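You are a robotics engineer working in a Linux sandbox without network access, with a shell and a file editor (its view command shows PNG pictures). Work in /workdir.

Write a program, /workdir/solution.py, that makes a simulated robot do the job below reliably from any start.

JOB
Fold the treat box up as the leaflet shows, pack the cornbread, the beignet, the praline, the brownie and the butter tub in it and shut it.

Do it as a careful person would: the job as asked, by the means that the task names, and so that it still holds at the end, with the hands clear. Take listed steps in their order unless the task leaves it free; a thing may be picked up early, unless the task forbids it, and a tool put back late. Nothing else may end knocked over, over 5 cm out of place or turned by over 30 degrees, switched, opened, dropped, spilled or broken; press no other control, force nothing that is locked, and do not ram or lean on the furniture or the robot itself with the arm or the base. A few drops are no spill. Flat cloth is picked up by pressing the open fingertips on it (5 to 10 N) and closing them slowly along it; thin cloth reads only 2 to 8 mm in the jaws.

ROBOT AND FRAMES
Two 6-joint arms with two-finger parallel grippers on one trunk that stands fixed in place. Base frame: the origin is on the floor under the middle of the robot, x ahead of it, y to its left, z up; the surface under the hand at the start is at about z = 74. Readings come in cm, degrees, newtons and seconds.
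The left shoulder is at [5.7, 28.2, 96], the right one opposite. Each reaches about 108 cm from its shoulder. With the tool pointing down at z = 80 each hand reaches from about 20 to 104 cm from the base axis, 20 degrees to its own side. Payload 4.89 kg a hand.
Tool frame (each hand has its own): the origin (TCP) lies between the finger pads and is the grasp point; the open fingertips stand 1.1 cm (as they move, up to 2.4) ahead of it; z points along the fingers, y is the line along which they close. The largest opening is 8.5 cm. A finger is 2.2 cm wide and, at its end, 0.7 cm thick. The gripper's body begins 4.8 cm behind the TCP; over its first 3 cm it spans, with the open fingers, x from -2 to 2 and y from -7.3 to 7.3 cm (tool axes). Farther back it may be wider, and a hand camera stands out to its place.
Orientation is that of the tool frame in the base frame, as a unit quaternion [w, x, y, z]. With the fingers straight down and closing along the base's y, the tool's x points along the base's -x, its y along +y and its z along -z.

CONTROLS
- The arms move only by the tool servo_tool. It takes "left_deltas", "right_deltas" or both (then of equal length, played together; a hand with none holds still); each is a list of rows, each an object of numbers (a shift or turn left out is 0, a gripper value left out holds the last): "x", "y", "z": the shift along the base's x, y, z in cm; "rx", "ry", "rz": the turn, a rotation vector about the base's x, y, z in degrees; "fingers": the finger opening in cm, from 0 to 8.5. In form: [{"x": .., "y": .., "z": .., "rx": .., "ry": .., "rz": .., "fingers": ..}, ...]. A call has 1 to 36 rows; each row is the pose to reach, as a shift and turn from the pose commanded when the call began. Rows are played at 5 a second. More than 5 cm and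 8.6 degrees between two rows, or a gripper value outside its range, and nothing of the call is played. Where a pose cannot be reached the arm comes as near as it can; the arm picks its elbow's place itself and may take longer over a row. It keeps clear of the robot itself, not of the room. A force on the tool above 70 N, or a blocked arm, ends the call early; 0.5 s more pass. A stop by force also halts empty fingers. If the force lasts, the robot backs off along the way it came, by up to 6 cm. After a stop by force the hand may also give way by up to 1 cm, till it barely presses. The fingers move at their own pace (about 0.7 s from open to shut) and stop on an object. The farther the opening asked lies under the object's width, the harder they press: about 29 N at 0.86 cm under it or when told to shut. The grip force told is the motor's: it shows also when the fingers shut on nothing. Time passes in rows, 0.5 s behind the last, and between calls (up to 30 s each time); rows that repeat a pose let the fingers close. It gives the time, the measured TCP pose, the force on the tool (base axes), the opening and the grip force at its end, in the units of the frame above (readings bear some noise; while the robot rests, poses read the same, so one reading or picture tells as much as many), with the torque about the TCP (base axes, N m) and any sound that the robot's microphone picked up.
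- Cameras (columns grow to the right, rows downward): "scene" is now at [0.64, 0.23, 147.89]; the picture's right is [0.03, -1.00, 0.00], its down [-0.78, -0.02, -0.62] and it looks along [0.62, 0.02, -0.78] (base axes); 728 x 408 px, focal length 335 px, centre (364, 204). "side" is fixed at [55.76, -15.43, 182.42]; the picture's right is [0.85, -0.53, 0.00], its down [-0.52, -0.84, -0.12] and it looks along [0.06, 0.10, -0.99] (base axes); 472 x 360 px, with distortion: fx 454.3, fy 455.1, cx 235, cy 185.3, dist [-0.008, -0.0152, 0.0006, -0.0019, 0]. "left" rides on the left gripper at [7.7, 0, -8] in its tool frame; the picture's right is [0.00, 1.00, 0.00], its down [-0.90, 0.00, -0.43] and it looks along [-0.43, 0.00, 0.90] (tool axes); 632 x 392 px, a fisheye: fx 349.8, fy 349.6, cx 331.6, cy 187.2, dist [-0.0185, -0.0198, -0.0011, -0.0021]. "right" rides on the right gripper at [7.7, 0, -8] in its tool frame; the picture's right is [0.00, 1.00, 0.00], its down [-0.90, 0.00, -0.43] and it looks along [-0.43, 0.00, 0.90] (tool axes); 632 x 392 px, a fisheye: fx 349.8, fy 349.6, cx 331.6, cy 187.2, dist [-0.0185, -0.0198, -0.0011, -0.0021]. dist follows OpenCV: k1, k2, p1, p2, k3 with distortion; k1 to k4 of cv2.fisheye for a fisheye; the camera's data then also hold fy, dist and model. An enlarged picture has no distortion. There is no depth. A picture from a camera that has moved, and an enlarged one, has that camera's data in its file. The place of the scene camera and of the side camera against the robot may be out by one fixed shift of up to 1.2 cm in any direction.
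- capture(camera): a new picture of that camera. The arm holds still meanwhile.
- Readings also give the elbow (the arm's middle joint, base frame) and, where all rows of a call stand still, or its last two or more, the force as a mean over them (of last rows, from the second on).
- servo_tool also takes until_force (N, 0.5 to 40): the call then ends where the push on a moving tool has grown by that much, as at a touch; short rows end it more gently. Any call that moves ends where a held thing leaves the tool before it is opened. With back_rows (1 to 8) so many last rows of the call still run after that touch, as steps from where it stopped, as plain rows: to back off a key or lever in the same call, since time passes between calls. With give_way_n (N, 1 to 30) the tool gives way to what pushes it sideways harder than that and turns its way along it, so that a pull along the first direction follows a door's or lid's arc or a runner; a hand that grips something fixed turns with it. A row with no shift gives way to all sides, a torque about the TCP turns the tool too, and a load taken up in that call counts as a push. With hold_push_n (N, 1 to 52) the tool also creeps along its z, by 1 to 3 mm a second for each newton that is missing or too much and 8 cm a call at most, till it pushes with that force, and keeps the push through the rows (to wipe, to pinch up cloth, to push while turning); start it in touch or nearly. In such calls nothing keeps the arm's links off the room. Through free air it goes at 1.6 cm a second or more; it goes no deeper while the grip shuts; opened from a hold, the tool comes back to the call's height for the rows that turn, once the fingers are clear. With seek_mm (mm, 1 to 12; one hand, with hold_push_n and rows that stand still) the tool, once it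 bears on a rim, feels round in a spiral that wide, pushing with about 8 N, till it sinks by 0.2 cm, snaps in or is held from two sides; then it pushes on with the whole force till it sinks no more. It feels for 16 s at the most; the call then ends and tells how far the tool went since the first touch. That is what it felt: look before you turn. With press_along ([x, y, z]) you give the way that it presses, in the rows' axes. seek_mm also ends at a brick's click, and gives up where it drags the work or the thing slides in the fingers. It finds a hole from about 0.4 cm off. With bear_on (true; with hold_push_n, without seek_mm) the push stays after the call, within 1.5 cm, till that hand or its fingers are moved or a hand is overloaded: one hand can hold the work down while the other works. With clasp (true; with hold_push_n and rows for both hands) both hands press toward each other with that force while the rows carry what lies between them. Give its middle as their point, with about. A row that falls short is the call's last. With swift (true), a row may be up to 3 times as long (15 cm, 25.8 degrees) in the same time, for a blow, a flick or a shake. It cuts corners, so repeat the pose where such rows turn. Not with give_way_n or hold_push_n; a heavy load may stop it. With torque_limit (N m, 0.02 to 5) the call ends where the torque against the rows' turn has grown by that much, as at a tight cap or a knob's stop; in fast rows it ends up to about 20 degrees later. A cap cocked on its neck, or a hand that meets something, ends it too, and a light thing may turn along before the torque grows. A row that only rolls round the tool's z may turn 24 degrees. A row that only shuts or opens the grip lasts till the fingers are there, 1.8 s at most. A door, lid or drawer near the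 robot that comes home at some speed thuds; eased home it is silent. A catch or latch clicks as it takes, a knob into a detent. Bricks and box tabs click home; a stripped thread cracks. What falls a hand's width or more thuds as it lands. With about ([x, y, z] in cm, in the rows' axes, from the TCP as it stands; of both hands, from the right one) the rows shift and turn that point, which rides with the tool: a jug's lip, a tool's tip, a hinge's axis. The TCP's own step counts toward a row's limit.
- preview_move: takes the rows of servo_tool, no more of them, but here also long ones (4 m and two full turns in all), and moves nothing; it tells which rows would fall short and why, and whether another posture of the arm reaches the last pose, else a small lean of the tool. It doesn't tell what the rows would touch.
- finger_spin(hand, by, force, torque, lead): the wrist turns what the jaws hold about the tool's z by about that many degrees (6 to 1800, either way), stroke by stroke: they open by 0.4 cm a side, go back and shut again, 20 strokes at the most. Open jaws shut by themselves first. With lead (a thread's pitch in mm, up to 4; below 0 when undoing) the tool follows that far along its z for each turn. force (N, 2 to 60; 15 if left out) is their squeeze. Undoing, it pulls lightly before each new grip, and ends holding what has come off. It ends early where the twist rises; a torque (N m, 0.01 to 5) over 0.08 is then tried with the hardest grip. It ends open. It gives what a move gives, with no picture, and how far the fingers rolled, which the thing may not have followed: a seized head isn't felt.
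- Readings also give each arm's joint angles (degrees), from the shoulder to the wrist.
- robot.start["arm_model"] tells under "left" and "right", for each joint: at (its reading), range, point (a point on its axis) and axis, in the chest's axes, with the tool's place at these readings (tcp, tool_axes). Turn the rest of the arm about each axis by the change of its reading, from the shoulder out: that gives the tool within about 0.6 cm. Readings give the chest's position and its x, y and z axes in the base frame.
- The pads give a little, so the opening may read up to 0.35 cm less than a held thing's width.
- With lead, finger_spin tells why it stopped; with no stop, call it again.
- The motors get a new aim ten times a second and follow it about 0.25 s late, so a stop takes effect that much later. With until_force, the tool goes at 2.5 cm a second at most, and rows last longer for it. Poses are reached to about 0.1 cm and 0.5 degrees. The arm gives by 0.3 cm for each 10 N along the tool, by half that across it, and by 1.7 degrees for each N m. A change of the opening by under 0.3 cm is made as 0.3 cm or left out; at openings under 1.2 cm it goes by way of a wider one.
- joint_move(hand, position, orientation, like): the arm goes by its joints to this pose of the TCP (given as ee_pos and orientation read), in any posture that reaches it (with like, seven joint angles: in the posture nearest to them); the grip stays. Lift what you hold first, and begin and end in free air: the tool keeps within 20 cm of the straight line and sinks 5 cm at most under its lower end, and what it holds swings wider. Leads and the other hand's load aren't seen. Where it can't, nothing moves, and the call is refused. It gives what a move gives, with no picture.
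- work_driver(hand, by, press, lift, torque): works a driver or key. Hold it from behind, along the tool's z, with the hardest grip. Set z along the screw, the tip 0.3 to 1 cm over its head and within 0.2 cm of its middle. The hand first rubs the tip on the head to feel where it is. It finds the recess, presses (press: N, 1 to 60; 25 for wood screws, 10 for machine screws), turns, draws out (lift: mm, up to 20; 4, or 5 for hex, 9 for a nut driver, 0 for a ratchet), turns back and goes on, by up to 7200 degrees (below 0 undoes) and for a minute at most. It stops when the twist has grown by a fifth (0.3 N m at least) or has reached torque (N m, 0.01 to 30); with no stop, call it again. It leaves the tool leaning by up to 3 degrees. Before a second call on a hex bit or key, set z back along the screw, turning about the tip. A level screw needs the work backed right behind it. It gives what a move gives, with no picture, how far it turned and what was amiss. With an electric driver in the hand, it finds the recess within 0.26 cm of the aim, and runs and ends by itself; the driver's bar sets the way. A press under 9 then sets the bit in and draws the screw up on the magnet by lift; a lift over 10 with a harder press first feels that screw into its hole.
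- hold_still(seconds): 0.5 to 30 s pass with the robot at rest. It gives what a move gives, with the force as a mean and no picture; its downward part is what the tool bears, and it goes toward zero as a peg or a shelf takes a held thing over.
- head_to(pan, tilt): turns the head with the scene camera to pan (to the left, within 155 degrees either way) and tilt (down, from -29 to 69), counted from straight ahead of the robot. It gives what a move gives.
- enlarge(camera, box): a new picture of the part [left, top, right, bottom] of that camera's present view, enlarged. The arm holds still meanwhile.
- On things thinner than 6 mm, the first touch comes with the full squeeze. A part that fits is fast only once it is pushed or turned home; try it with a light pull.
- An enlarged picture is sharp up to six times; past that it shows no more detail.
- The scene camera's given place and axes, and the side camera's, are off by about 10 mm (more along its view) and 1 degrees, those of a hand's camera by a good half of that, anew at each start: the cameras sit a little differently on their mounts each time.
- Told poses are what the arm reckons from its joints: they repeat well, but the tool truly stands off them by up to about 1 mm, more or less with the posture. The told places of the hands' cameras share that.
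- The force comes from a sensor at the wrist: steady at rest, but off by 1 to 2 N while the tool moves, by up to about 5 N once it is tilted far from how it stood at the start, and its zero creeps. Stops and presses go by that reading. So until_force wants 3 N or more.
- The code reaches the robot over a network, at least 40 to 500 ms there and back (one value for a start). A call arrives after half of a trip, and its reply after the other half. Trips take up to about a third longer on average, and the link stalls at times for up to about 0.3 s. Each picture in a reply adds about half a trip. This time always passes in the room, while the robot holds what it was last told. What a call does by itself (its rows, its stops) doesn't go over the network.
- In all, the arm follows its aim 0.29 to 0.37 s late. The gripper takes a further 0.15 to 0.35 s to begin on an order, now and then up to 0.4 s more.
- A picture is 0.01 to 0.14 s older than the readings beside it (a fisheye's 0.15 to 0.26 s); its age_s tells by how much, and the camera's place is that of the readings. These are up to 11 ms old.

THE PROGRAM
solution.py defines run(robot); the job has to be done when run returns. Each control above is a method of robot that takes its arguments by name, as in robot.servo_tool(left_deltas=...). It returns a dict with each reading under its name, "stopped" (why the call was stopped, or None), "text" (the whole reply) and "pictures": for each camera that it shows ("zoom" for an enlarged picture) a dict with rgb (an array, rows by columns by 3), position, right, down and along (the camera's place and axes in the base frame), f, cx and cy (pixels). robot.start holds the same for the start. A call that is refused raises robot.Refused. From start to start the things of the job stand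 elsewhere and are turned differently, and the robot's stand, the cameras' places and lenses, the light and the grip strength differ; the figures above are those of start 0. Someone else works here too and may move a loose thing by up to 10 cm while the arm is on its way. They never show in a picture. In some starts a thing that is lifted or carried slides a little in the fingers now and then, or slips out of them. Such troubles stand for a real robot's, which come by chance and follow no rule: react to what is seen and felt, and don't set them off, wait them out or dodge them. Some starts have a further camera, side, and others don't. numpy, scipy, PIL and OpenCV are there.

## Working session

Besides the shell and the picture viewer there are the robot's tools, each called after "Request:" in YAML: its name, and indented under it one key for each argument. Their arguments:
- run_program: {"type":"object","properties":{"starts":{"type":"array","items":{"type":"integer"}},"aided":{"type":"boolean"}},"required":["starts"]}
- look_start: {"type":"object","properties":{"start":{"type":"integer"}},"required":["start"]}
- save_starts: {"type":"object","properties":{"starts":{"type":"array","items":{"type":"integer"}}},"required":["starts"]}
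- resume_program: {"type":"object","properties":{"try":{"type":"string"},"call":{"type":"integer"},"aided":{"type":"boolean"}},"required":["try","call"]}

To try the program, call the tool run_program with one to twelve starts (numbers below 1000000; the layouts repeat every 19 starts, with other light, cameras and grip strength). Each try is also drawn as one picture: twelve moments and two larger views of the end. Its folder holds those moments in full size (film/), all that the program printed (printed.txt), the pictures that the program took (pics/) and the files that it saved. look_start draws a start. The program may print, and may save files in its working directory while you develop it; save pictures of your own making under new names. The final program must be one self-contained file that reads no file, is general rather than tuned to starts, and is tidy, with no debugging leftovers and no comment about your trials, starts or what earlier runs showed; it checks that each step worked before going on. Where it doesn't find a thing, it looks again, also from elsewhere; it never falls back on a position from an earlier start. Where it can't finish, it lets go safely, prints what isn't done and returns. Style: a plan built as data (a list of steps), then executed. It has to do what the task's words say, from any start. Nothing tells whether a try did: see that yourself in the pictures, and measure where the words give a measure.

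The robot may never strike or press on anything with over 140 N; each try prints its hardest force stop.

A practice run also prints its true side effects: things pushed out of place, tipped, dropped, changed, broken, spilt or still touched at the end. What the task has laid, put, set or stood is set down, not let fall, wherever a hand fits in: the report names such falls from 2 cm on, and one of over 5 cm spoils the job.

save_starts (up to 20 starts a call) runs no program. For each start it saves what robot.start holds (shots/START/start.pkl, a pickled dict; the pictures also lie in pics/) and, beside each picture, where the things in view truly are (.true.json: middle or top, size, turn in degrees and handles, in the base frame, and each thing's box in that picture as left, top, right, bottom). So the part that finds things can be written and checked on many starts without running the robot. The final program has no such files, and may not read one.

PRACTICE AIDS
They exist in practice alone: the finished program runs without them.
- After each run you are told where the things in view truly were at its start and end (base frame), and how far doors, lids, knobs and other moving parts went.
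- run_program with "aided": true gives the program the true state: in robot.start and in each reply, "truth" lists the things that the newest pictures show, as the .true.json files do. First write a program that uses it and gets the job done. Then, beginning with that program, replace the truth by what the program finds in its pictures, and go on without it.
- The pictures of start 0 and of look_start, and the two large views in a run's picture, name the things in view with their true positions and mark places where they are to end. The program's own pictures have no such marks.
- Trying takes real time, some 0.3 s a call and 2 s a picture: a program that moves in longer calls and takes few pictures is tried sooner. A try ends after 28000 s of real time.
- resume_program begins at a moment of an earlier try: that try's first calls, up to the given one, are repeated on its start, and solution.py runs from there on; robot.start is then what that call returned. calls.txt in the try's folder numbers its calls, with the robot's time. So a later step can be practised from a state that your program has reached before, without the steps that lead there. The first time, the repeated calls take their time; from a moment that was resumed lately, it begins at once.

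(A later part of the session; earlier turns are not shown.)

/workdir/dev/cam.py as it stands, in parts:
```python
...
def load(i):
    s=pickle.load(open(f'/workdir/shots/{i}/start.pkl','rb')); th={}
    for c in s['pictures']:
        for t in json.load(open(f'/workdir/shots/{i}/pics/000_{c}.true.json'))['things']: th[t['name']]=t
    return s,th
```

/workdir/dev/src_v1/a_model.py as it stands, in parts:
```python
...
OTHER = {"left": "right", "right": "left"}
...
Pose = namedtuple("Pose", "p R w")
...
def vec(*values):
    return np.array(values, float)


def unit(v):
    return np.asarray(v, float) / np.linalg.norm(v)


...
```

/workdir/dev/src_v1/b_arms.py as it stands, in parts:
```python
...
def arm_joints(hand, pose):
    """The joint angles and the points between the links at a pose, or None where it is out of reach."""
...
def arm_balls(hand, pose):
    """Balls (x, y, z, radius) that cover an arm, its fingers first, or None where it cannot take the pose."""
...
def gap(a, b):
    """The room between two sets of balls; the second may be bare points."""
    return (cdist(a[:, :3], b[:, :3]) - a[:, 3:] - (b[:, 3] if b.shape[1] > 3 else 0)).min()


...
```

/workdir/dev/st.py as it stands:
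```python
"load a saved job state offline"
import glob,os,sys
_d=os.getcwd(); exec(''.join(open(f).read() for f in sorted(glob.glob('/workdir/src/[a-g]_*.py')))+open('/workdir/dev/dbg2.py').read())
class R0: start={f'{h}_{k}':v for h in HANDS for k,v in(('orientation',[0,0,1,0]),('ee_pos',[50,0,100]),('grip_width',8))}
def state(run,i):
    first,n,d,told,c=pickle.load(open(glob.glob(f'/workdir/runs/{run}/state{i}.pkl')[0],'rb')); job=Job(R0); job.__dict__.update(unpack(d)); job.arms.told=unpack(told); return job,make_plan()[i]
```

Request:
run_program:
  starts: [3,14,2,10,12,16]
  aided: true

```text
start 3: the program ran to its end; ended at 942 s after 394 calls; force stops 1, the hardest at 70 N; side effects: none; picture: runs/055_start3/film.png
truly, at the start (base frame, cm): treat box middle [39.3, -21.7, 74.1], turned 175.0 degrees; cornbread middle [27.9, 25.5, 75.9], turned -90.0 degrees; treat box inside top [39.3, -21.8, 74.2], turned 175.0 degrees; beignet middle [26.6, 9.5, 76.0], turned -91.0 degrees; praline middle [35.7, 20.9, 75.7], turned -74.0 degrees; brownie middle [27.3, 17.5, 75.8], turned -100.0 degrees; butter tub middle [35.1, 12.9, 75.9], turned -94.0 degrees; box leaflet middle [51.9, 20.5, 87.3], turned -90.0 degrees; door lever middle [67.2, 66.1, 102.1], turned to -0.0 degrees (shut 0.0, open 40.0); treat box left side middle [50.6, -22.8, 74.1], turned to -0.0 degrees (shut 90.0, open 0.0); treat box left front ear middle [51.5, -12.7, 74.1], turned to -0.0 degrees (shut 90.0, open 0.0); treat box left back ear middle [49.6, -32.9, 74.1], turned to 0.0 degrees (shut 90.0, open 0.0); teal cutting board middle [31.3, 17.2, 74.4], turned -94.0 degrees; treat box front wall middle [40.3, -11.6, 74.1], turned to -0.0 degrees (shut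 90.0, open 0.0); treat box wall top middle [40.6, -8.7, 74.1], turned to -0.0 degrees (shut 90.0, open 0.0); treat box left lid wing middle [47.7, -42.9, 74.1], turned to 0.0 degrees (shut 90.0, open 0.0)
truly, at the end (base frame, cm): treat box middle [35.7, -7.9, 74.1], turned 171.0 degrees; cornbread middle [27.9, 25.5, 75.9], turned -90.0 degrees; treat box inside top [35.7, -8.0, 74.2], turned 171.0 degrees; beignet middle [26.6, 9.5, 76.0], turned -91.0 degrees; praline middle [35.7, 20.9, 75.7], turned -74.0 degrees; brownie middle [27.3, 17.5, 75.8], turned -100.0 degrees; butter tub middle [35.1, 12.9, 75.9], turned -94.0 degrees; treat box wall top middle [36.7, -0.7, 79.5], turned to 88.1 degrees (shut 90.0, open 0.0); treat box left front ear middle [42.3, -1.6, 76.7], turned to 89.6 degrees (shut 90.0, open 0.0); treat box inner wall middle [36.7, -1.0, 76.9], turned to 91.1 degrees (shut 90.0, open 0.0); treat box front wall middle [36.8, -0.5, 76.8], turned to 89.5 degrees (shut 90.0, open 0.0); treat box right lid wing middle [24.9, -26.0, 78.4], turned to 98.1 degrees (shut 90.0, open 0.0); treat box left side middle [44.1, -9.2, 76.8], turned to 91.3 degrees (shut 90.0, open 0.0); treat box left lid wing middle [40.6, -28.4, 78.4], turned to 99.4 degrees (shut 90.0, open 0.0); treat box lid flap middle [31.7, -34.7, 80.4], turned to 60.1 degrees (shut 90.0, open 0.0); treat box lid middle [32.8, -27.4, 76.3], turned to 12.1 degrees (shut 90.0, open 0.0)
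truly, parts that move: door lever turns from 0 (shut) to 40 (open) degrees: -0 at the start, -0 to -0 on the way, -0 at the end; treat box left side turns from 90 (shut) to 0 (open) degrees: -0 at the start, -0 to 159.2 on the way, 91.3 at the end; treat box left front ear turns from 90 (shut) to 0 (open) degrees: -0 at the start, -65.1 to 154.2 on the way, 89.6 at the end; treat box left back ear turns from 90 (shut) to 0 (open) degrees: 0 at the start, -65.1 to 153.9 on the way, 90.7 at the end; treat box front wall turns from 90 (shut) to 0 (open) degrees: -0 at the start, -0.9 to 90.5 on the way, 89.5 at the end; treat box wall top turns from 90 (shut) to 0 (open) degrees: -0 at the start, -0 to 102.7 on the way, 88.1 at the end; treat box left lid wing turns from 90 (shut) to 0 (open) degrees: 0 at the start, 0 to 168.7 on the way, 99.4 at the end; treat box lid turns from 90 (shut) to 0 (open) degrees: 0 at the start, -0.2 to 37.8 on the way, 12.1 at the end
 (out of reach)
   saw [ 0.07 -0.11]+0.1 m0.97/1077 ns77/79 nbe-36/70
   ! 110 ['left hand out of reach, approached as far as the arm can: row 36 (row 36: the arm would meet the other arm; sh']
  a move ended early (out of reach)
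   ! 112 ['left hand out of reach, approached as far as the arm can: row 3 (row 3: the arm would meet the other arm; shor']
  the hands could not back off: a move ended early (out of reach)
   saw [-0.   -0.05]+0.2 m0.99/1004 ns81/82 nbe-32/83
   saw [0.03 0.02]+0.2 m0.99/1008 ns90/91 nbe88/103
5 fold in the far back ear #136 t359
   saw [-0.02 -0.06]+0.4 m1.00/928 fs91/92 fbe88/91 nbe88/103
6 fold in the near front ear #155 t409
   saw [-0.03 -0.06]+0.3 m0.98/844 ns89 nfe88/93 nbe89/103
7 fold in the far front ear #173 t460
   saw [ 0.02 -0.08]+0.4 m0.99/777 fs91/92 ffe88/91 nbe89/103
8 fold up the front wall #192 t512
   stance 0.4 left cam90 lean13@-90 hold [ 0. -4.] cam-30 lean12@-30
   saw [ 0.   -0.04]-0.5 m1.00/777 fw4/0 wt-0/5 iw4 nbe89/103
   stance 0.4 left cam90 lean13@-90 hold [ 0. -4.] cam-30 lean12@-30
   saw [-0.01 -0.12]-0.5 m1.00/800 fw46/44 wt14/13 iw0/7
9 roll the inner wall over the ears #239 t614
   saw [ 0.01 -0.12]-0.3 m1.00/695 fw89/90 wt90/81 iw96/98
10 press the tabs home #263 t670
   ! 267 ['heard: click, click']
   saw [ 0.03 -0.12]-0.3 m1.00/696
11 slide the tray up to the cutting b #272 t687
   goal [ 17. -29.] 0
   saw [ 0.03 -0.16]+0.0 m1.00/716
12 fold up the far wing #283 t712
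   saw [-0.   -0.08]-0.2 m0.99/702 fw102
13 fold up the near wing #307 t763
   saw [-0.1  -0.08]-0.0 m1.00/712 nw101/98
14 fold up the flap #331 t818
   saw [-0.07 -0.07]-0.1 m0.99/714 flap60
15 lift the lid off the table #353 t868
   saw [ 0.   -0.07]-0.6 m1.00/728 bw5 lid13/14
16 fold up the back wall #368 t903
   ! 375 ['stopped in row 7 (right hand): the force on the tool passed its limit at 70 N (the readings are from after the', 'stopped in row 7 (right hand): the force on the tool passed its limit at 70 N (the reading']
  a move ended early (stopped in row 7 (right hand): the force on the tool passed its limit at 70 N (the readings are from after the stop); the commanded pose is now the measured one)
   saw [-0.07 -0.04]+0.7 m0.97/672 bw4 lid10/12
   stance -20.0
  no room for both hands
   saw [-0.1  -0.09]+0.6 m1.00/662 bw4 lid10/12
   stance -20.0
  no room for both hands
   saw [-0.06 -0.09]+0.5 m1.00/667 bw4 lid10/12
   stance -20.0
  no room for both hands
   saw [-0.08 -0.11]+0.5 m1.00/661 bw4 lid10/12
GAVE UP

start 14: the program ran to its end; ended at 1106 s after 506 calls; force stops 0; side effects: none; picture: runs/055_start14/film.png
truly, at the start (base frame, cm): treat box middle [40.4, -17.8, 74.1], turned 151.0 degrees; cornbread middle [32.8, 25.8, 75.9], turned -88.0 degrees; treat box inside top [40.3, -17.9, 74.2], turned 151.0 degrees; beignet middle [32.3, 9.8, 76.0], turned -89.0 degrees; praline middle [40.9, 21.5, 75.7], turned -72.0 degrees; brownie middle [32.5, 17.8, 75.8], turned -98.0 degrees; butter tub middle [40.6, 13.6, 75.9], turned -92.0 degrees; box leaflet middle [56.9, 25.5, 87.3], turned -90.0 degrees; treat box left front ear middle [55.2, -14.4, 74.1], turned to -0.0 degrees (shut 90.0, open 0.0); treat box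 wall top middle [46.8, -6.3, 74.1], turned to -0.0 degrees (shut 90.0, open 0.0); treat box front wall middle [45.4, -8.9, 74.1], turned to -0.0 degrees (shut 90.0, open 0.0); treat box inner wall middle [48.2, -3.8, 74.1], turned to -0.0 degrees (shut 90.0, open 0.0); treat box left side middle [50.3, -23.3, 74.1], turned to -0.0 degrees (shut 90.0, open 0.0); door lever middle [72.2, 71.1, 102.1], turned to -0.0 degrees (shut 0.0, open 40.0); treat box right front ear middle [35.5, -3.4, 74.1], turned to -0.0 degrees (shut 90.0, open 0.0); treat box left back ear middle [45.3, -32.1, 74.1], turned to 0.0 degrees (shut 90.0, open 0.0)
truly, at the end (base frame, cm): treat box middle [41.4, -6.7, 74.1], turned 180.0 degrees; cornbread middle [44.5, -11.0, 75.3], turned -91.0 degrees; treat box inside top [41.4, -6.8, 74.2], turned 180.0 degrees; beignet middle [38.1, -11.0, 75.4], turned -90.0 degrees; praline middle [37.1, -4.9, 75.1], turned -90.0 degrees; brownie middle [46.2, -4.9, 75.2], turned -90.0 degrees; butter tub middle [41.4, -4.9, 75.3], turned -113.0 degrees; treat box wall top middle [41.5, 0.6, 79.5], turned to 87.8 degrees (shut 90.0, open 0.0); treat box lid middle [41.4, -7.2, 79.5], turned to 92.5 degrees (shut 90.0, open 0.0); treat box lid flap middle [41.4, 0.0, 77.1], turned to 87.3 degrees (shut 90.0, open 0.0); treat box left front ear middle [47.1, 0.5, 76.7], turned to 89.6 degrees (shut 90.0, open 0.0); treat box inner wall middle [41.4, 0.3, 76.9], turned to 91.4 degrees (shut 90.0, open 0.0); treat box front wall middle [41.5, 0.8, 76.8], turned to 89.5 degrees (shut 90.0, open 0.0); treat box left lid wing middle [49.3, -6.9, 77.4], turned to 99.2 degrees (shut 90.0, open 0.0); treat box left side middle [49.9, -6.7, 76.8], turned to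 91.3 degrees (shut 90.0, open 0.0); treat box back wall middle [41.3, -14.2, 76.8], turned to 87.8 degrees (shut 90.0, open 0.0)
truly, parts that move: treat box left front ear turns from 90 (shut) to 0 (open) degrees: -0 at the start, -65.7 to 154 on the way, 89.6 at the end; treat box wall top turns from 90 (shut) to 0 (open) degrees: -0 at the start, -0 to 103 on the way, 87.8 at the end; treat box front wall turns from 90 (shut) to 0 (open) degrees: -0 at the start, -0.1 to 90.4 on the way, 89.5 at the end; treat box inner wall turns from 90 (shut) to 0 (open) degrees: -0 at the start, -0 to 107.1 on the way, 91.4 at the end; treat box left side turns from 90 (shut) to 0 (open) degrees: -0 at the start, -0 to 159.4 on the way, 91.3 at the end; door lever turns from 0 (shut) to 40 (open) degrees: -0 at the start, -0 to -0 on the way, -0 at the end; treat box right front ear turns from 90 (shut) to 0 (open) degrees: -0 at the start, -59 to 159.9 on the way, 89.6 at the end; treat box left back ear turns from 90 (shut) to 0 (open) degrees: 0 at the start, -65.6 to 152.8 on the way, 89.6 at the end
 saw [-0.1  -0.02]-0.0 m1.00/780 ns91/91 nbe88/91
5 fold in the far back ear #133 t288
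   saw [-0.09 -0.03]-0.1 m1.00/859 fs92/92 fbe88/90
6 fold in the near front ear #152 t336
   saw [-0.07 -0.05]-0.2 m1.00/976 ns92 nfe88/90
7 fold in the far front ear #170 t386
   saw [-0.07 -0.07]-0.2 m1.00/929 fs92/92 ffe88/91
8 fold up the front wall #189 t435
   ! 206 ['stopped in row 3 (right hand): the held thing left the tool; the commanded pose is now the']
   saw [-0.12 -0.1 ]-0.2 m1.00/920 fw2/-0 wt0 iw4
   saw [-0.12 -0.09]-0.1 m1.00/867 fw42 wt9/15 iw12/8
9 roll the inner wall over the ears #232 t519
   saw [-0.13 -0.14]-0.0 m1.00/853 fw89 wt90/81 iw90/98
10 press the tabs home #256 t572
   ! 260 ['heard: click, click']
   saw [-0.12 -0.15]-0.1 m1.00/851
11 slide the tray up to the cutting b #265 t589
   goal [ 17.   -31.93] 0
   saw [-0.12 -0.14]-0.2 m1.00/708
12 fold up the far wing #276 t613
   ! 294 ['stopped in row 4 (left hand): the held thing left the tool; the commanded pose is now the ']
   saw [-0.15 -0.13]-0.3 m1.00/704 fw101
13 fold up the near wing #299 t659
   saw [-0.14 -0.13]-0.2 m1.00/704 nw100/99
14 fold up the flap #323 t714
   saw [-0.15 -0.15]-0.2 m1.00/717 flap60
15 lift the lid off the table #345 t761
   saw [-0.1  -0.09]-0.2 m1.00/704 bw5 lid13/12
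16 fold up the back wall #360 t799
   saw [-0.1  -0.14]-0.3 m0.99/658 bw44 lid24/23
17 pack the cornbread #375 t842
   hover [ 0.1  -0.08]-0.0 left score0.5 turn90 lean0 open5.3
   grip 4.35 reads 4.48 3.0N
   put [0.03 0.06 1.3 ] tilt 0 age 0
18 pack the beignet #400 t891
   hover [-0.05 -0.07]-3.2 left score1.0 turn90 lean0 open6.5
   grip 4.23 reads 4.33 3.5N
   put [ 0.03 -0.07  1.4 ] tilt 0 age 0
19 pack the praline #423 t932
   hover [-0.15 -0.27]-4.7 right score1.0 turn0 lean0 open6.1
   ! 430 ['stopped in row 5 (right hand): the held thing left the tool; the commanded pose is now the']
   grip 4.05 reads 4.20 2.6N
   put [ 0.54 -0.03  1.1 ] tilt 0 age 0
20 pack the brownie #439 t966
   hover [ 0.02 -0.09]+0.1 left score1.0 turn0 lean0 open6.0
   ! 447 ['stopped in row 5 (left hand): the held thing left the tool; the commanded pose is now the ']
   grip 3.73 reads 3.79 2.3N
   put [0.14 0.02 1.2 ] tilt 0 age 0
21 pack the butter tub #464 t1019
   hover [0.18 0.02]+38.0 left score0.9 turn165 lean0 open6.3
   grip 4.25 reads 4.44 4.6N
   put [0.09 0.19 1.3 ] tilt 0 age 0
22 shut the lid #479 t1052
   saw [-0.14  0.01]-0.6 m1.00/719 bw88/88 lid91/92 flap88/87 fw92/99 nw92
ALL DONE t1104

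start 2: the program ran to its end; ended at 220 s after 110 calls; force stops 0; side effects: none; picture: runs/055_start2/film.png
truly, at the start (base frame, cm): treat box middle [31.5, -30.3, 74.1], turned -177.0 degrees; cornbread middle [26.6, 13.5, 75.9], turned -84.0 degrees; treat box inside top [31.5, -30.4, 74.2], turned -177.0 degrees; beignet middle [27.1, -2.5, 76.0], turned -85.0 degrees; praline middle [34.9, 9.7, 75.7], turned -68.0 degrees; brownie middle [26.9, 5.5, 75.8], turned -94.0 degrees; butter tub middle [35.2, 1.7, 75.9], turned -88.0 degrees; box leaflet middle [51.9, 10.5, 87.3], turned -90.0 degrees; teal cutting board middle [30.9, 5.6, 74.4], turned -88.0 degrees; treat box left back ear middle [43.3, -39.7, 74.1], turned to 0.0 degrees (shut 90.0, open 0.0); treat box left lid wing middle [43.0, -50.0, 74.1], turned to 0.0 degrees (shut 90.0, open 0.0); treat box left side middle [42.8, -29.6, 74.1], turned to -0.0 degrees (shut 90.0, open 0.0); treat box back wall middle [32.1, -40.5, 74.1], turned to -0.0 degrees (shut 90.0, open 0.0); treat box lid middle [32.7, -50.2, 74.1], turned to 0.0 degrees (shut 90.0, open 0.0); treat box left front ear middle [42.1, -19.5, 74.1], turned to -0.0 degrees (shut 90.0, open 0.0); door lever middle [67.2, 56.1, 102.1], turned to -0.0 degrees (shut 0.0, open 40.0)
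truly, at the end (base frame, cm): treat box middle [38.6, -29.6, 74.1], turned 179.0 degrees; cornbread middle [26.6, 13.5, 75.9], turned -84.0 degrees; treat box inside top [38.6, -29.7, 74.2], turned 179.0 degrees; beignet middle [27.1, -2.5, 76.0], turned -85.0 degrees; praline middle [34.9, 9.7, 75.7], turned -68.0 degrees; brownie middle [26.9, 5.5, 75.8], turned -94.0 degrees; butter tub middle [35.2, 1.7, 75.9], turned -88.0 degrees; treat box left side middle [47.1, -29.8, 76.8], turned to 92.5 degrees (shut 90.0, open 0.0); treat box left front ear middle [48.9, -20.2, 76.8], turned to -33.2 degrees (shut 90.0, open 0.0); treat box left back ear middle [48.4, -39.5, 76.8], turned to -33.1 degrees (shut 90.0, open 0.0); treat box front wall middle [38.9, -19.5, 74.1], turned to 0.1 degrees (shut 90.0, open 0.0); treat box right side middle [30.1, -29.4, 76.8], turned to 93.0 degrees (shut 90.0, open 0.0); treat box wall top middle [38.9, -16.5, 74.1], turned to 0.5 degrees (shut 90.0, open 0.0); treat box right front ear middle [28.7, -19.8, 76.9], turned to -35.2 degrees (shut 90.0, open 0.0); treat box inner wall middle [39.0, -13.6, 74.1], turned to -0.0 degrees (shut 90.0, open 0.0); treat box back wall middle [38.3, -39.8, 74.1], turned to 0.0 degrees (shut 90.0, open 0.0)
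truly, parts that move: treat box left back ear turns from 90 (shut) to 0 (open) degrees: 0 at the start, -63.8 to 0 on the way, -33.1 at the end; treat box left lid wing turns from 90 (shut) to 0 (open) degrees: 0 at the start, 0 to 0.2 on the way, 0.1 at the end; treat box left side turns from 90 (shut) to 0 (open) degrees: -0 at the start, -0 to 158.9 on the way, 92.5 at the end; treat box back wall turns from 90 (shut) to 0 (open) degrees: -0 at the start, -0.1 to 0.2 on the way, 0 at the end; treat box lid turns from 90 (shut) to 0 (open) degrees: 0 at the start, -0.1 to 0 on the way, -0 at the end; treat box left front ear turns from 90 (shut) to 0 (open) degrees: -0 at the start, -63.9 to -0 on the way, -33.2 at the end; door lever turns from 0 (shut) to 40 (open) degrees: -0 at the start, -0 to -0 on the way, -0 at the end; treat box lid flap turns from 90 (shut) to 0 (open) degrees: 0 at the start, 0 to 0.1 on the way, 0.1 at the end
0 find the table, the cutting board  #0 t0
   survey [0.06 0.06]+0.5 m0.94 box [ 11.71 -40.76] 3 board [ 0.11 -0.14]-0.5
1 slide the blank to where both hand #25 t41
   goal [ 19.   -39.71] 0
   saw [0.13 0.06]-0.1 m0.99/779
2 fold up the far side #39 t99
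   saw [0.12 0.08]+0.3 m0.99/941 fs94/92 ffe-32/-33 fbe-32/-33
3 fold up the near side #63 t144
   ! 83 ['stopped in row 3 (right hand): the held thing left the tool; the commanded pose is now the']
   saw [0.14 0.09]-0.5 m1.00/849 ns92/93 nfe-35/-35 nbe-34/-35
4 fold in the near back ear #88 t194
   stance -0.5 left cam80 lean0@-180 hold [ 4. -0.] cam180 lean38@-0
  no room for both hands
   saw [0.12 0.09]-0.5 m0.99/860 ns93/93 nbe-33/-35
   stance -0.5 left cam80 lean0@-180 hold [4. 0.] cam180 lean38@0
  no room for both hands
   saw [0.11 0.09]-0.5 m1.00/862 ns93/93 nbe-33/-35
   stance -0.5 left cam80 lean0@-180 hold [ 4. -0.] cam180 lean38@0
  no room for both hands
   saw [0.1 0.1]-0.4 m1.00/783 ns93/93 nbe-33/-35
   stance -0.5 left cam80 lean0@-180 hold [4. 0.] cam180 lean38@0
  no room for both hands
   saw [0.1  0.08]-0.5 m0.99/849 ns93/93 nbe-33/-35
GAVE UP

start 10: the program ran to its end; ended at 307 s after 144 calls; force stops 0; side effects: none; picture: runs/055_start10/film.png
truly, at the start (base frame, cm): treat box middle [38.0, -29.3, 74.1], turned 158.0 degrees; cornbread middle [27.0, 15.6, 75.9], turned -88.0 degrees; treat box inside top [37.9, -29.4, 74.2], turned 158.0 degrees; beignet middle [26.3, -0.3, 76.0], turned -89.0 degrees; praline middle [35.0, 11.3, 75.7], turned -72.0 degrees; brownie middle [26.6, 7.6, 75.8], turned -98.0 degrees; butter tub middle [34.7, 3.3, 75.9], turned -92.0 degrees; box leaflet middle [51.9, 15.5, 87.3], turned -90.0 degrees; treat box left front ear middle [52.3, -24.1, 74.1], turned to -0.0 degrees (shut 90.0, open 0.0); treat box left side middle [48.4, -33.5, 74.1], turned to -0.0 degrees (shut 90.0, open 0.0); treat box front wall middle [41.8, -19.8, 74.1], turned to -0.0 degrees (shut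 90.0, open 0.0); treat box wall top middle [42.9, -17.1, 74.1], turned to -0.0 degrees (shut 90.0, open 0.0); treat box inner wall middle [44.0, -14.5, 74.1], turned to -0.0 degrees (shut 90.0, open 0.0); treat box left back ear middle [44.6, -42.9, 74.1], turned to 0.0 degrees (shut 90.0, open 0.0); teal cutting board middle [30.6, 7.5, 74.4], turned -92.0 degrees; treat box back wall middle [34.1, -38.7, 74.1], turned to -0.0 degrees (shut 90.0, open 0.0)
truly, at the end (base frame, cm): treat box middle [38.4, -27.6, 74.1], turned 177.0 degrees; cornbread middle [27.0, 15.6, 75.9], turned -88.0 degrees; treat box inside top [38.4, -27.7, 74.2], turned 177.0 degrees; beignet middle [26.3, -0.3, 76.0], turned -89.0 degrees; praline middle [35.0, 11.3, 75.7], turned -72.0 degrees; brownie middle [26.6, 7.6, 75.8], turned -98.0 degrees; butter tub middle [34.7, 3.3, 75.9], turned -92.0 degrees; treat box left side middle [46.8, -28.0, 76.8], turned to 93.6 degrees (shut 90.0, open 0.0); treat box left front ear middle [49.1, -18.6, 76.9], turned to -38.3 degrees (shut 90.0, open 0.0); treat box left back ear middle [48.1, -37.6, 76.9], turned to -38.3 degrees (shut 90.0, open 0.0); treat box front wall middle [38.9, -17.4, 74.1], turned to 0.0 degrees (shut 90.0, open 0.0); treat box right side middle [29.8, -27.1, 76.8], turned to 91.3 degrees (shut 90.0, open 0.0); treat box wall top middle [39.1, -14.5, 74.1], turned to 1.0 degrees (shut 90.0, open 0.0); treat box right front ear middle [28.9, -17.3, 76.8], turned to -28.8 degrees (shut 90.0, open 0.0); treat box inner wall middle [39.2, -11.6, 74.2], turned to -0.0 degrees (shut 90.0, open 0.0); treat box back wall middle [37.8, -37.7, 74.1], turned to 0.0 degrees (shut 90.0, open 0.0)
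truly, parts that move: treat box left front ear turns from 90 (shut) to 0 (open) degrees: -0 at the start, -71.5 to 0.1 on the way, -38.3 at the end; treat box left side turns from 90 (shut) to 0 (open) degrees: -0 at the start, -0 to 161 on the way, 93.6 at the end; treat box front wall turns from 90 (shut) to 0 (open) degrees: -0 at the start, -0 to 0.2 on the way, 0 at the end; treat box wall top turns from 90 (shut) to 0 (open) degrees: -0 at the start, -0 to 1.2 on the way, 1 at the end; treat box inner wall turns from 90 (shut) to 0 (open) degrees: -0 at the start, -0 to -0 on the way, -0 at the end; treat box left back ear turns from 90 (shut) to 0 (open) degrees: 0 at the start, -71.3 to 0 on the way, -38.3 at the end; treat box back wall turns from 90 (shut) to 0 (open) degrees: -0 at the start, -0.1 to 0.2 on the way, 0 at the end; treat box left lid wing turns from 90 (shut) to 0 (open) degrees: 0 at the start, 0 to 0.3 on the way, 0.3 at the end
slide the blank to where both hand #25 t40
   goal [ 19.   -42.97] 0
   saw [-0.12 -0.06]-0.1 m0.99/755
   saw [-0.18 -0.06]-0.5 m0.98/697
   saw [-0.21  0.01]-0.1 m0.98/837
2 fold up the far side #69 t165
   ! 87 ['stopped in row 3 (left hand): the held thing left the tool; the commanded pose is now the ']
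   saw [-0.13 -0.02]-0.5 m1.00/923 fs94/94 ffe-38/-38 fbe-38/-38
3 fold up the near side #92 t209
   ! 112 ['stopped in row 3 (right hand): the held thing left the tool; the commanded pose is now the']
   saw [-0.23 -0.02]-0.0 m1.00/763 ns92/91 nfe-29 nbe-28/-29
4 fold in the near back ear #117 t258
   stance -0.0 left cam80 lean12@80 hold [3. 2.] cam-150 lean38@30
   ! 118 ['right hand out of reach, approached as far as the arm can: row 16 (row 16: the arm would meet the other arm; s']
  a move ended early (out of reach)
   ! 119 ['left hand out of reach, approached as far as the arm can: row 4 (row 4: the arm would meet the other arm; shor']
  the hands could not back off: a move ended early (out of reach)
   saw [-0.24 -0.02]+0.0 m1.00/848 ns91/91 nbe-28/-29
   stance -0.0 left cam80 lean12@80 hold [3. 2.] cam-150 lean38@30
   ! 124 ['right hand out of reach, approached as far as the arm can: row 16 (row 16: the arm would meet the other arm; s']
  a move ended early (out of reach)
   ! 125 ['left hand out of reach, approached as far as the arm can: row 4 (row 4: the arm would meet the other arm; shor']
  the hands could not back off: a move ended early (out of reach)
   saw [-0.2  -0.01]-0.1 m1.00/841 ns91/91 nbe-28/-29
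   stance 0.0 left cam80 lean12@80 hold [3. 2.] cam-150 lean38@30
   ! 130 ['right hand out of reach, approached as far as the arm can: row 16 (row 16: the arm would meet the other arm; s']
  a move ended early (out of reach)
   ! 131 ['left hand out of reach, approached as far as the arm can: row 3 (row 3: the arm would meet the other arm; shor']
  the hands could not back off: a move ended early (out of reach)
   saw [-0.22 -0.02]-0.1 m1.00/836 ns91/91 nbe-28/-29
   stance 0.0 left cam80 lean12@80 hold [3. 2.] cam-150 lean38@30
   ! 136 ['right hand out of reach, approached as far as the arm can: row 16 (row 16: the arm would meet the other arm; s']
  a move ended early (out of reach)
   ! 137 ['left hand out of reach, approached as far as the arm can: row 4 (row 4: the arm would meet the other arm; shor']
  the hands could not back off: a move ended early (out of reach)
   saw [-0.18 -0.01]-0.2 m1.00/860 ns91/91 nbe-28/-29
GAVE UP

start 12: the program ran to its end; ended at 634 s after 303 calls; force stops 0; side effects: none; picture: runs/055_start12/film.png
truly, at the start (base frame, cm): treat box middle [38.8, -23.6, 74.1], turned 176.0 degrees; cornbread middle [26.3, 21.7, 75.9], turned -84.0 degrees; treat box inside top [38.8, -23.7, 74.2], turned 176.0 degrees; beignet middle [26.9, 5.7, 76.0], turned -85.0 degrees; praline middle [34.6, 18.0, 75.7], turned -68.0 degrees; brownie middle [26.6, 13.7, 75.8], turned -94.0 degrees; butter tub middle [34.9, 10.0, 75.9], turned -88.0 degrees; treat box left side middle [50.1, -24.3, 74.1], turned to -0.0 degrees (shut 90.0, open 0.0); treat box left front ear middle [50.7, -14.1, 74.1], turned to -0.0 degrees (shut 90.0, open 0.0); box leaflet middle [51.8, 21.3, 87.3], turned -92.0 degrees; treat box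 left back ear middle [49.5, -34.4, 74.1], turned to 0.0 degrees (shut 90.0, open 0.0); door lever middle [67.2, 66.1, 102.1], turned to -0.0 degrees (shut 0.0, open 40.0); treat box front wall middle [39.4, -13.4, 74.1], turned to -0.0 degrees (shut 90.0, open 0.0); treat box left lid wing middle [47.9, -44.5, 74.1], turned to 0.0 degrees (shut 90.0, open 0.0); treat box wall top middle [39.6, -10.5, 74.1], turned to -0.0 degrees (shut 90.0, open 0.0); treat box back wall middle [38.2, -33.7, 74.1], turned to -0.0 degrees (shut 90.0, open 0.0)
truly, at the end (base frame, cm): treat box middle [34.3, -17.8, 74.1], turned 171.0 degrees; cornbread middle [26.3, 21.7, 75.9], turned -84.0 degrees; treat box inside top [34.3, -17.9, 74.2], turned 171.0 degrees; beignet middle [26.9, 5.7, 76.0], turned -85.0 degrees; praline middle [34.6, 18.0, 75.7], turned -68.0 degrees; brownie middle [26.6, 13.7, 75.8], turned -94.0 degrees; butter tub middle [34.9, 10.0, 75.9], turned -88.0 degrees; treat box left front ear middle [41.0, -11.6, 76.7], turned to 90.9 degrees (shut 90.0, open 0.0); treat box left side middle [42.8, -19.1, 76.8], turned to 91.4 degrees (shut 90.0, open 0.0); treat box right front ear middle [29.9, -9.9, 76.7], turned to 92.0 degrees (shut 90.0, open 0.0); treat box right back ear middle [27.7, -23.5, 76.7], turned to 102.6 degrees (shut 90.0, open 0.0); treat box left back ear middle [38.8, -25.8, 76.7], turned to 90.0 degrees (shut 90.0, open 0.0); treat box front wall middle [35.9, -7.8, 74.1], turned to -0.0 degrees (shut 90.0, open 0.0); treat box back wall middle [32.8, -27.9, 74.1], turned to 0.1 degrees (shut 90.0, open 0.0); treat box lid middle [31.3, -37.6, 74.1], turned to -0.1 degrees (shut 90.0, open 0.0); treat box right side middle [25.9, -16.5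, 76.8], turned to 91.2 degrees (shut 90.0, open 0.0)
truly, parts that move: treat box left side turns from 90 (shut) to 0 (open) degrees: -0 at the start, -0 to 159.5 on the way, 91.4 at the end; treat box left front ear turns from 90 (shut) to 0 (open) degrees: -0 at the start, -66.1 to 154.4 on the way, 90.9 at the end; treat box left back ear turns from 90 (shut) to 0 (open) degrees: 0 at the start, -66 to 152.8 on the way, 90 at the end; door lever turns from 0 (shut) to 40 (open) degrees: -0 at the start, -0 to -0 on the way, -0 at the end; treat box front wall turns from 90 (shut) to 0 (open) degrees: -0 at the start, -1 to 0.1 on the way, -0 at the end; treat box left lid wing turns from 90 (shut) to 0 (open) degrees: 0 at the start, 0 to 1.1 on the way, 1 at the end; treat box wall top turns from 90 (shut) to 0 (open) degrees: -0 at the start, -0 to 0.5 on the way, 0.2 at the end; treat box back wall turns from 90 (shut) to 0 (open) degrees: -0 at the start, -0.8 to 0.7 on the way, 0.1 at the end
9]+0.5 m1.00 box [ 19.67 -45.11] -3 board ?
1 slide the blank to where both hand #25 t39
   goal [ 17.   -43.66] -10
   saw [-0.09 -0.1 ]-0.0 m0.98/960
2 fold up the far side #39 t77
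   saw [-0.08 -0.16]-0.7 m0.99/858 fs93/93 ffe-34/-35 fbe-35/-35
3 fold up the near side #61 t121
   saw [-0.11 -0.16]-0.2 m1.00/743 ns91/91 nfe-27 nbe-27/-27
4 fold in the near back ear #86 t170
   ! 95 ['left hand out of reach, approached as far as the arm can: row 29 (row 29: the arm would meet the other arm; sh']
  a move ended early (out of reach)
   ! 97 ['left hand out of reach, approached as far as the arm can: row 3 (row 3: the arm would meet the other arm; shor']
  the hands could not back off: a move ended early (out of reach)
   saw [-0.14 -0.21]+0.5 m0.99/851 ns77/77 nbe-27/52
   ! 116 ['left hand out of reach, approached as far as the arm can: row 33 (row 33: the arm would meet the other arm; sh']
  a move ended early (out of reach)
   ! 118 ['left hand out of reach, approached as far as the arm can: row 4 (row 4: the arm would meet the other arm; shor']
  the hands could not back off: a move ended early (out of reach)
   saw [-0.17 -0.15]-0.0 m1.00/855 ns83/82 nbe-27/75
   ! 132 ['left hand out of reach, approached as far as the arm can: row 3 (row 3: the arm would meet the other arm; shor']
  a move ended early (out of reach)
   ! 134 ['left hand out of reach, approached as far as the arm can: row 1 (row 1: the arm would meet the other arm; shor']
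  the hands could not back off: a move ended early (out of reach)
   saw [-0.11 -0.14]-0.2 m0.99/831 ns80/81 nbe-27/91
   saw [-0.13 -0.15]+0.0 m0.99/791 ns89/90 nbe88/103
5 fold in the far back ear #157 t348
   saw [-0.12 -0.14]-0.2 m1.00/911 fs91/92 fbe88/90 nbe88/103
6 fold in the near front ear #176 t392
   saw [-0.15 -0.18]-0.2 m1.00/827 ns92/91 nfe88/92 nbe88/103
7 fold in the far front ear #194 t437
   saw [-0.15 -0.17]-0.1 m1.00/781 fs91/92 ffe88/91 nbe88/103
8 fold up the front wall #213 t484
   stance 0.5 left cam90 lean13@-90 hold [ 0. -4.] cam-30 lean12@-30
   saw [-0.1 -0.2]-0.1 m1.00/782 fw2/-0 wt-4 iw4 nbe88/103
   stance 0.5 left cam90 lean13@-90 hold [ 0. -4.] cam-30 lean12@-30
   saw [-0.08 -0.19]-0.0 m1.00/781 fw2/-0 wt-5 iw4 nbe88/103
   stance 0.5 left cam90 lean13@-90 hold [ 0. -4.] cam-30 lean12@-30
   saw [-0.15 -0.2 ]+0.0 m1.00/778 fw2/-0 wt-5 iw4 nbe88/103
   stance 0.5 left cam90 lean13@-90 hold [ 0. -4.] cam-30 lean12@-30
   saw [-0.09 -0.19]+0.1 m1.00/778 fw2/-0 wt-5 iw4 nbe89/103
GAVE UP

start 16: the program ran to its end; ended at 414 s after 169 calls; force stops 0; side effects: none; picture: runs/055_start16/film.png
truly, at the start (base frame, cm): treat box middle [42.3, -21.7, 74.1], turned 157.0 degrees; cornbread middle [26.1, 21.6, 75.9], turned -83.0 degrees; treat box inside top [42.2, -21.8, 74.2], turned 157.0 degrees; beignet middle [26.9, 5.6, 76.0], turned -84.0 degrees; praline middle [34.5, 18.0, 75.7], turned -67.0 degrees; brownie middle [26.5, 13.6, 75.8], turned -93.0 degrees; butter tub middle [34.9, 10.0, 75.9], turned -87.0 degrees; box leaflet middle [51.9, 20.5, 87.3], turned -90.0 degrees; teal cutting board middle [30.5, 13.8, 74.4], turned -87.0 degrees; treat box left front ear middle [56.6, -16.7, 74.1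], turned to -0.0 degrees (shut 90.0, open 0.0); treat box inner wall middle [48.5, -6.9, 74.1], turned to -0.0 degrees (shut 90.0, open 0.0); treat box wall top middle [47.4, -9.6, 74.1], turned to -0.0 degrees (shut 90.0, open 0.0); treat box front wall middle [46.2, -12.3, 74.1], turned to -0.0 degrees (shut 90.0, open 0.0); treat box left side middle [52.7, -26.1, 74.1], turned to -0.0 degrees (shut 90.0, open 0.0); treat box right front ear middle [35.8, -7.9, 74.1], turned to -0.0 degrees (shut 90.0, open 0.0); treat box right side middle [31.8, -17.3, 74.1], turned to -0.0 degrees (shut 90.0, open 0.0)
truly, at the end (base frame, cm): treat box middle [37.6, -22.1, 74.1], turned 167.0 degrees; cornbread middle [26.1, 21.6, 75.9], turned -83.0 degrees; treat box inside top [37.5, -22.2, 74.2], turned 167.0 degrees; beignet middle [26.9, 5.6, 76.0], turned -84.0 degrees; praline middle [34.5, 18.0, 75.7], turned -67.0 degrees; brownie middle [26.5, 13.6, 75.8], turned -93.0 degrees; butter tub middle [34.9, 10.0, 75.9], turned -87.0 degrees; treat box right back ear middle [30.5, -27.1, 76.7], turned to 103.5 degrees (shut 90.0, open 0.0); treat box right side middle [29.3, -20.1, 76.8], turned to 90.9 degrees (shut 90.0, open 0.0); treat box right front ear middle [30.2, -10.3, 76.8], turned to -28.7 degrees (shut 90.0, open 0.0); treat box back wall middle [35.2, -32.0, 74.1], turned to 0.1 degrees (shut 90.0, open 0.0); treat box right lid wing middle [22.8, -39.5, 74.1], turned to 0.1 degrees (shut 90.0, open 0.0); treat box left side middle [45.8, -24.1, 76.8], turned to 92.5 degrees (shut 90.0, open 0.0); treat box lid middle [32.9, -41.5, 74.1], turned to -0.1 degrees (shut 90.0, open 0.0); treat box left back ear middle [45.1, -33.8, 76.8], turned to -33.5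 degrees (shut 90.0, open 0.0); treat box front wall middle [39.9, -12.2, 74.1], turned to 0.0 degrees (shut 90.0, open 0.0)
truly, parts that move: treat box left front ear turns from 90 (shut) to 0 (open) degrees: -0 at the start, -64.4 to -0 on the way, -33.5 at the end; treat box inner wall turns from 90 (shut) to 0 (open) degrees: -0 at the start, -0 to -0 on the way, -0 at the end; treat box wall top turns from 90 (shut) to 0 (open) degrees: -0 at the start, -0 to 0.8 on the way, 0.6 at the end; treat box front wall turns from 90 (shut) to 0 (open) degrees: -0 at the start, -0 to 0.1 on the way, 0 at the end; treat box left side turns from 90 (shut) to 0 (open) degrees: -0 at the start, -0 to 159 on the way, 92.5 at the end; treat box right front ear turns from 90 (shut) to 0 (open) degrees: -0 at the start, -62.3 to 0.1 on the way, -28.7 at the end; treat box right side turns from 90 (shut) to 0 (open) degrees: -0 at the start, -0 to 158.5 on the way, 90.9 at the end; treat box lid turns from 90 (shut) to 0 (open) degrees: 0 at the start, -0.1 to 0.1 on the way, -0.1 at the end
0 find the table, the cutting board  #0 t0
   survey [ 0.02 -0.1 ]+0.1 m0.95 box [ 22.76 -42.06] -23 board [ 0.3  -0.22]+0.4
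1 slide the blank to where both hand #25 t43
   goal [ 17.   -43.02] -10
   saw [ 0.05 -0.09]-0.1 m0.97/912
2 fold up the far side #39 t78
   saw [ 0.06 -0.08]-0.6 m1.00/853 fs93/93 ffe-33/-34 fbe-33/-34
3 fold up the near side #75 t150
   saw [ 0.12 -0.16]+0.0 m1.00/787 ns93/92 nfe-32 nbe-33/-32
4 fold in the near back ear #98 t200
   ! 114 ['right hand out of reach, approached as far as the arm can: row 15 (row 15: the arm would meet the other arm; s']
  a move ended early (out of reach)
   ! 115 ['left hand out of reach, approached as far as the arm can: row 1 (row 1: the arm would meet the other arm; shor']
  the hands could not back off: a move ended early (out of reach)
   ! 131 ['right hand out of reach, approached as far as the arm can: row 16 (row 16: the arm would meet the other arm; s']
  a move ended early (out of reach)
   ! 148 ['right hand out of reach, approached as far as the arm can: row 15 (row 15: the arm would meet the other arm; s']
  a move ended early (out of reach)
   ! 149 ['left hand out of reach, approached as far as the arm can: row 1 (row 1: the arm would meet the other arm; shor']
  the hands could not back off: a move ended early (out of reach)
   ! 165 ['right hand out of reach, approached as far as the arm can: row 15 (row 15: the arm would meet the other arm; s']
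  a move ended early (out of reach)
   ! 166 ['left hand out of reach, approached as far as the arm can: row 1 (row 1: the arm would meet the other arm; shor']
  the hands could not back off: a move ended early (out of reach)
GAVE UP
```

```bash
cd /workdir; sed -n 92,100p runs/055_start3/calls.txt | cut -c1-420; python3 - <<'E'
import pickle
d=pickle.load(open('/workdir/dev/meet.pkl','rb')); print(type(d),len(d)); print(d[0] if isinstance(d,list) else list(d)[:3])
E
grep -n "arm_model" -r dev/*.py | head
```

```text
92 221.9 s capture
93 224.5 s servo_tool
94 232.3 s servo_tool
95 238.9 s servo_tool
96 240.4 s servo_tool
97 249.5 s servo_tool
98 251.7 s servo_tool
99 253.0 s hold_still
100 253.3 s capture
<class 'list'> 143
('right', (array([41.06006   ,  0.73292245, 87.15722575]), array([[-0.5881779 ,  0.79580593,  0.14401276],
       [ 0.72415503,  0.59753075, -0.34432034],
       [-0.36006422, -0.09823406, -0.92774125]]), np.float64(2.4)), (array([39.67, 21.87, 86.46]), array([[-0.91925038,  0.37388446, -0.12324426],
       [ 0.33902722,  0.91097903,  0.23489944],
       [ 0.20009819,  0.17414824, -0.96417483]]), 5.04))
```

View /workdir/runs/055_start10/film.png

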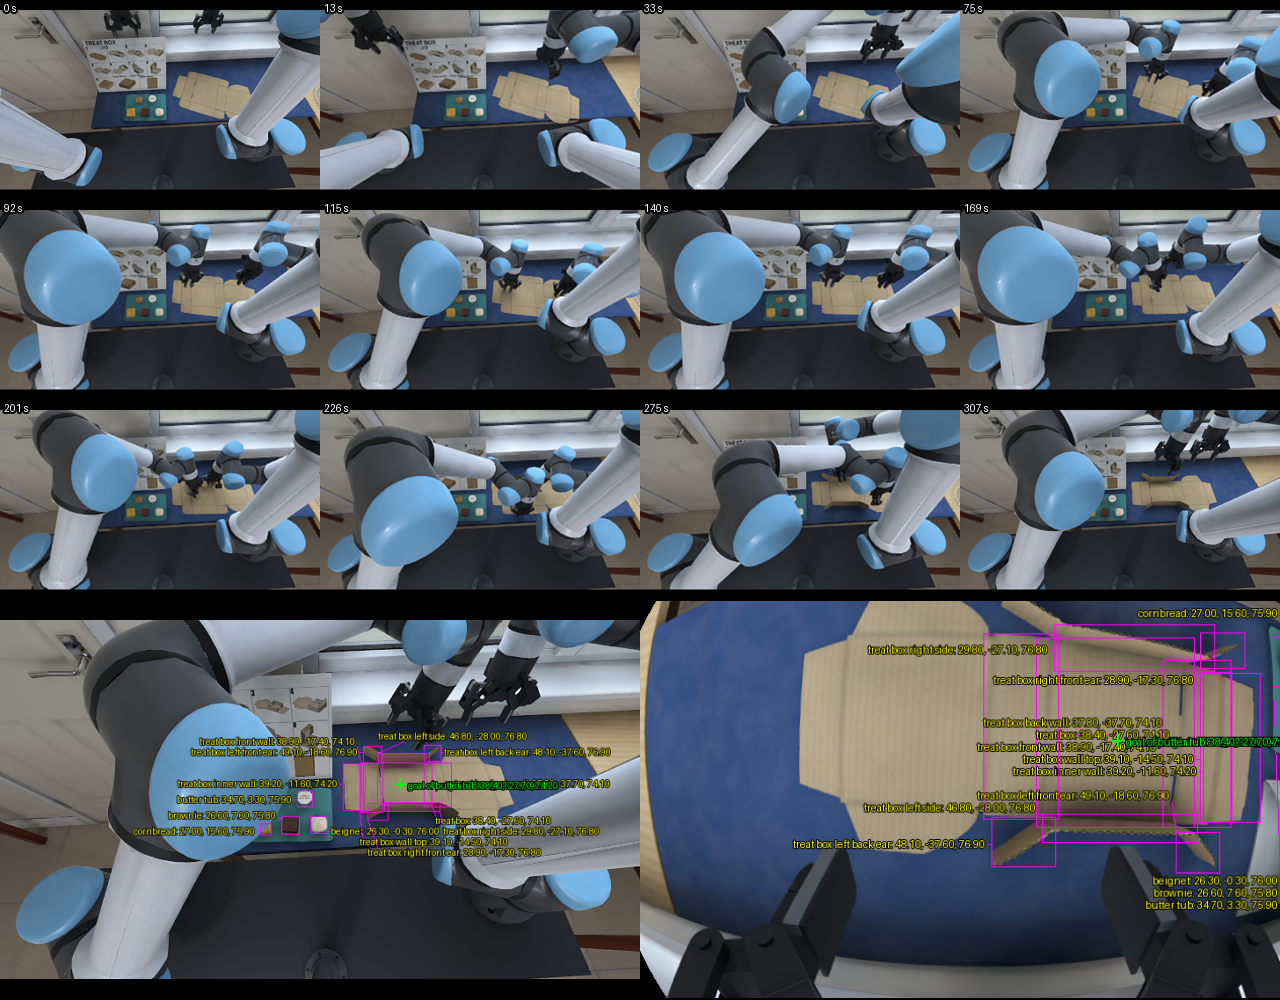

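```bash
cd /workdir; cat > dev/caps.py <<'E'
exec(open('/workdir/dev/st.py').read())
def segs(hand,pose):
    q,P=arm_joints(hand,pose); sh,el2,el,w1,w2,w3,fl=P
    a=unit(sh-vec(6,42 if hand=='left' else -42,96)); up=unit(el2-sh); fo=unit(w1-el); d2=unit(w3-w2); t=unit(fl-w3)
    S={'ucap':(sh-10*a,sh+2*a,6),'upper':(sh,sh+40*up,5),'elb':(el+2*a,el+14*a,5.5),'fore':(el+fo,el+39*fo,3.8),
       'w1':(w1-2*a,w1+12*a,4),'w2':(w2-2*d2,w2+10*d2,4),'w3':(w3-2*t,w3+6*t,4),'fl':(w3+6*t,w3+10*t,4)}
    out={k:np.c_[np.linspace(p,r_,40),np.full(40,r)] for k,(p,r_,r) in S.items()}
    B=arm_balls(hand,pose)
    if B is not None:
        for k,sl in dict(fing=slice(0,6),knuck=slice(6,8),link=slice(8,10),body=slice(10,11),back=slice(11,12),camb=slice(12,13),cam=slice(13,14)).items(): out[k]=B[sl]
    return out
def near(h,p,o,n=2):
    A,B=segs(h,p),segs(OTHER[h],o)
    return sorted((round(gap(A[a],B[b]),2),a,b) for a in A for b in B)[:n]
if __name__=='__main__':
    d=pickle.load(open('/workdir/dev/meet.pkl','rb'))
    from collections import defaultdict
    D=defaultdict(list)
    for h,o,p in d:
        o,p=Pose(*o),Pose(*p)
        # h is the hand that stood still
        g,a,b=near(OTHER[h],p,o)[0]; D[tuple(sorted((a,b)))].append(g)
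    for k,v in sorted(D.items(),key=lambda kv:-len(kv[1])): print(k,len(v),np.round(np.percentile(v,[0,25,50,75,100]),1))
E
python3 dev/caps.py; ls -t dev/*.py | head -5; grep -l meet dev/*.py /tmp/*.py 2>/dev/null
```

```text
('w3', 'w3') 39 [-0.4 -0.   0.1  0.3  0.6]
('w2', 'w3') 29 [-0.6 -0.4 -0.4 -0.1  0.4]
('cam', 'w3') 22 [-1.7 -1.2 -1.1 -1.  -0.7]
('back', 'cam') 10 [-3.3 -3.2 -2.6 -1.7 -0.4]
('cam', 'link') 7 [-3.8 -3.2 -2.  -0.8  0.1]
('cam', 'fl') 6 [-5.  -4.2 -3.2 -2.6 -1.9]
('back', 'link') 6 [-4.3 -3.5 -2.5 -1.5 -0.4]
('cam', 'w2') 4 [-1.1 -1.1 -1.  -1.  -0.8]
('link', 'link') 4 [-3.7 -3.5 -3.2 -2.9 -2.2]
('cam', 'knuck') 3 [-4.4 -4.4 -4.4 -4.  -3.6]
('cam', 'cam') 2 [-2.6 -2.4 -2.2 -1.9 -1.7]
('back', 'w3') 2 [-0.4 -0.4 -0.4 -0.4 -0.4]
('back', 'back') 2 [-4.3 -4.2 -4.  -3.8 -3.6]
('fl', 'w3') 2 [-0.5 -0.5 -0.4 -0.4 -0.4]
('back', 'fl') 1 [-1.1 -1.1 -1.1 -1.1 -1.1]
('link', 'w3') 1 [0.1 0.1 0.1 0.1 0.1]
('fl', 'knuck') 1 [-1.1 -1.1 -1.1 -1.1 -1.1]
('w2', 'w2') 1 [-0.5 -0.5 -0.5 -0.5 -0.5]
('upper', 'w3') 1 [-0.2 -0.2 -0.2 -0.2 -0.2]
dev/caps.py
dev/fake2.py
dev/x1.py
dev/dbg2.py
dev/p1.py
dev/caps.py
dev/p1.py
/tmp/t7.py
```

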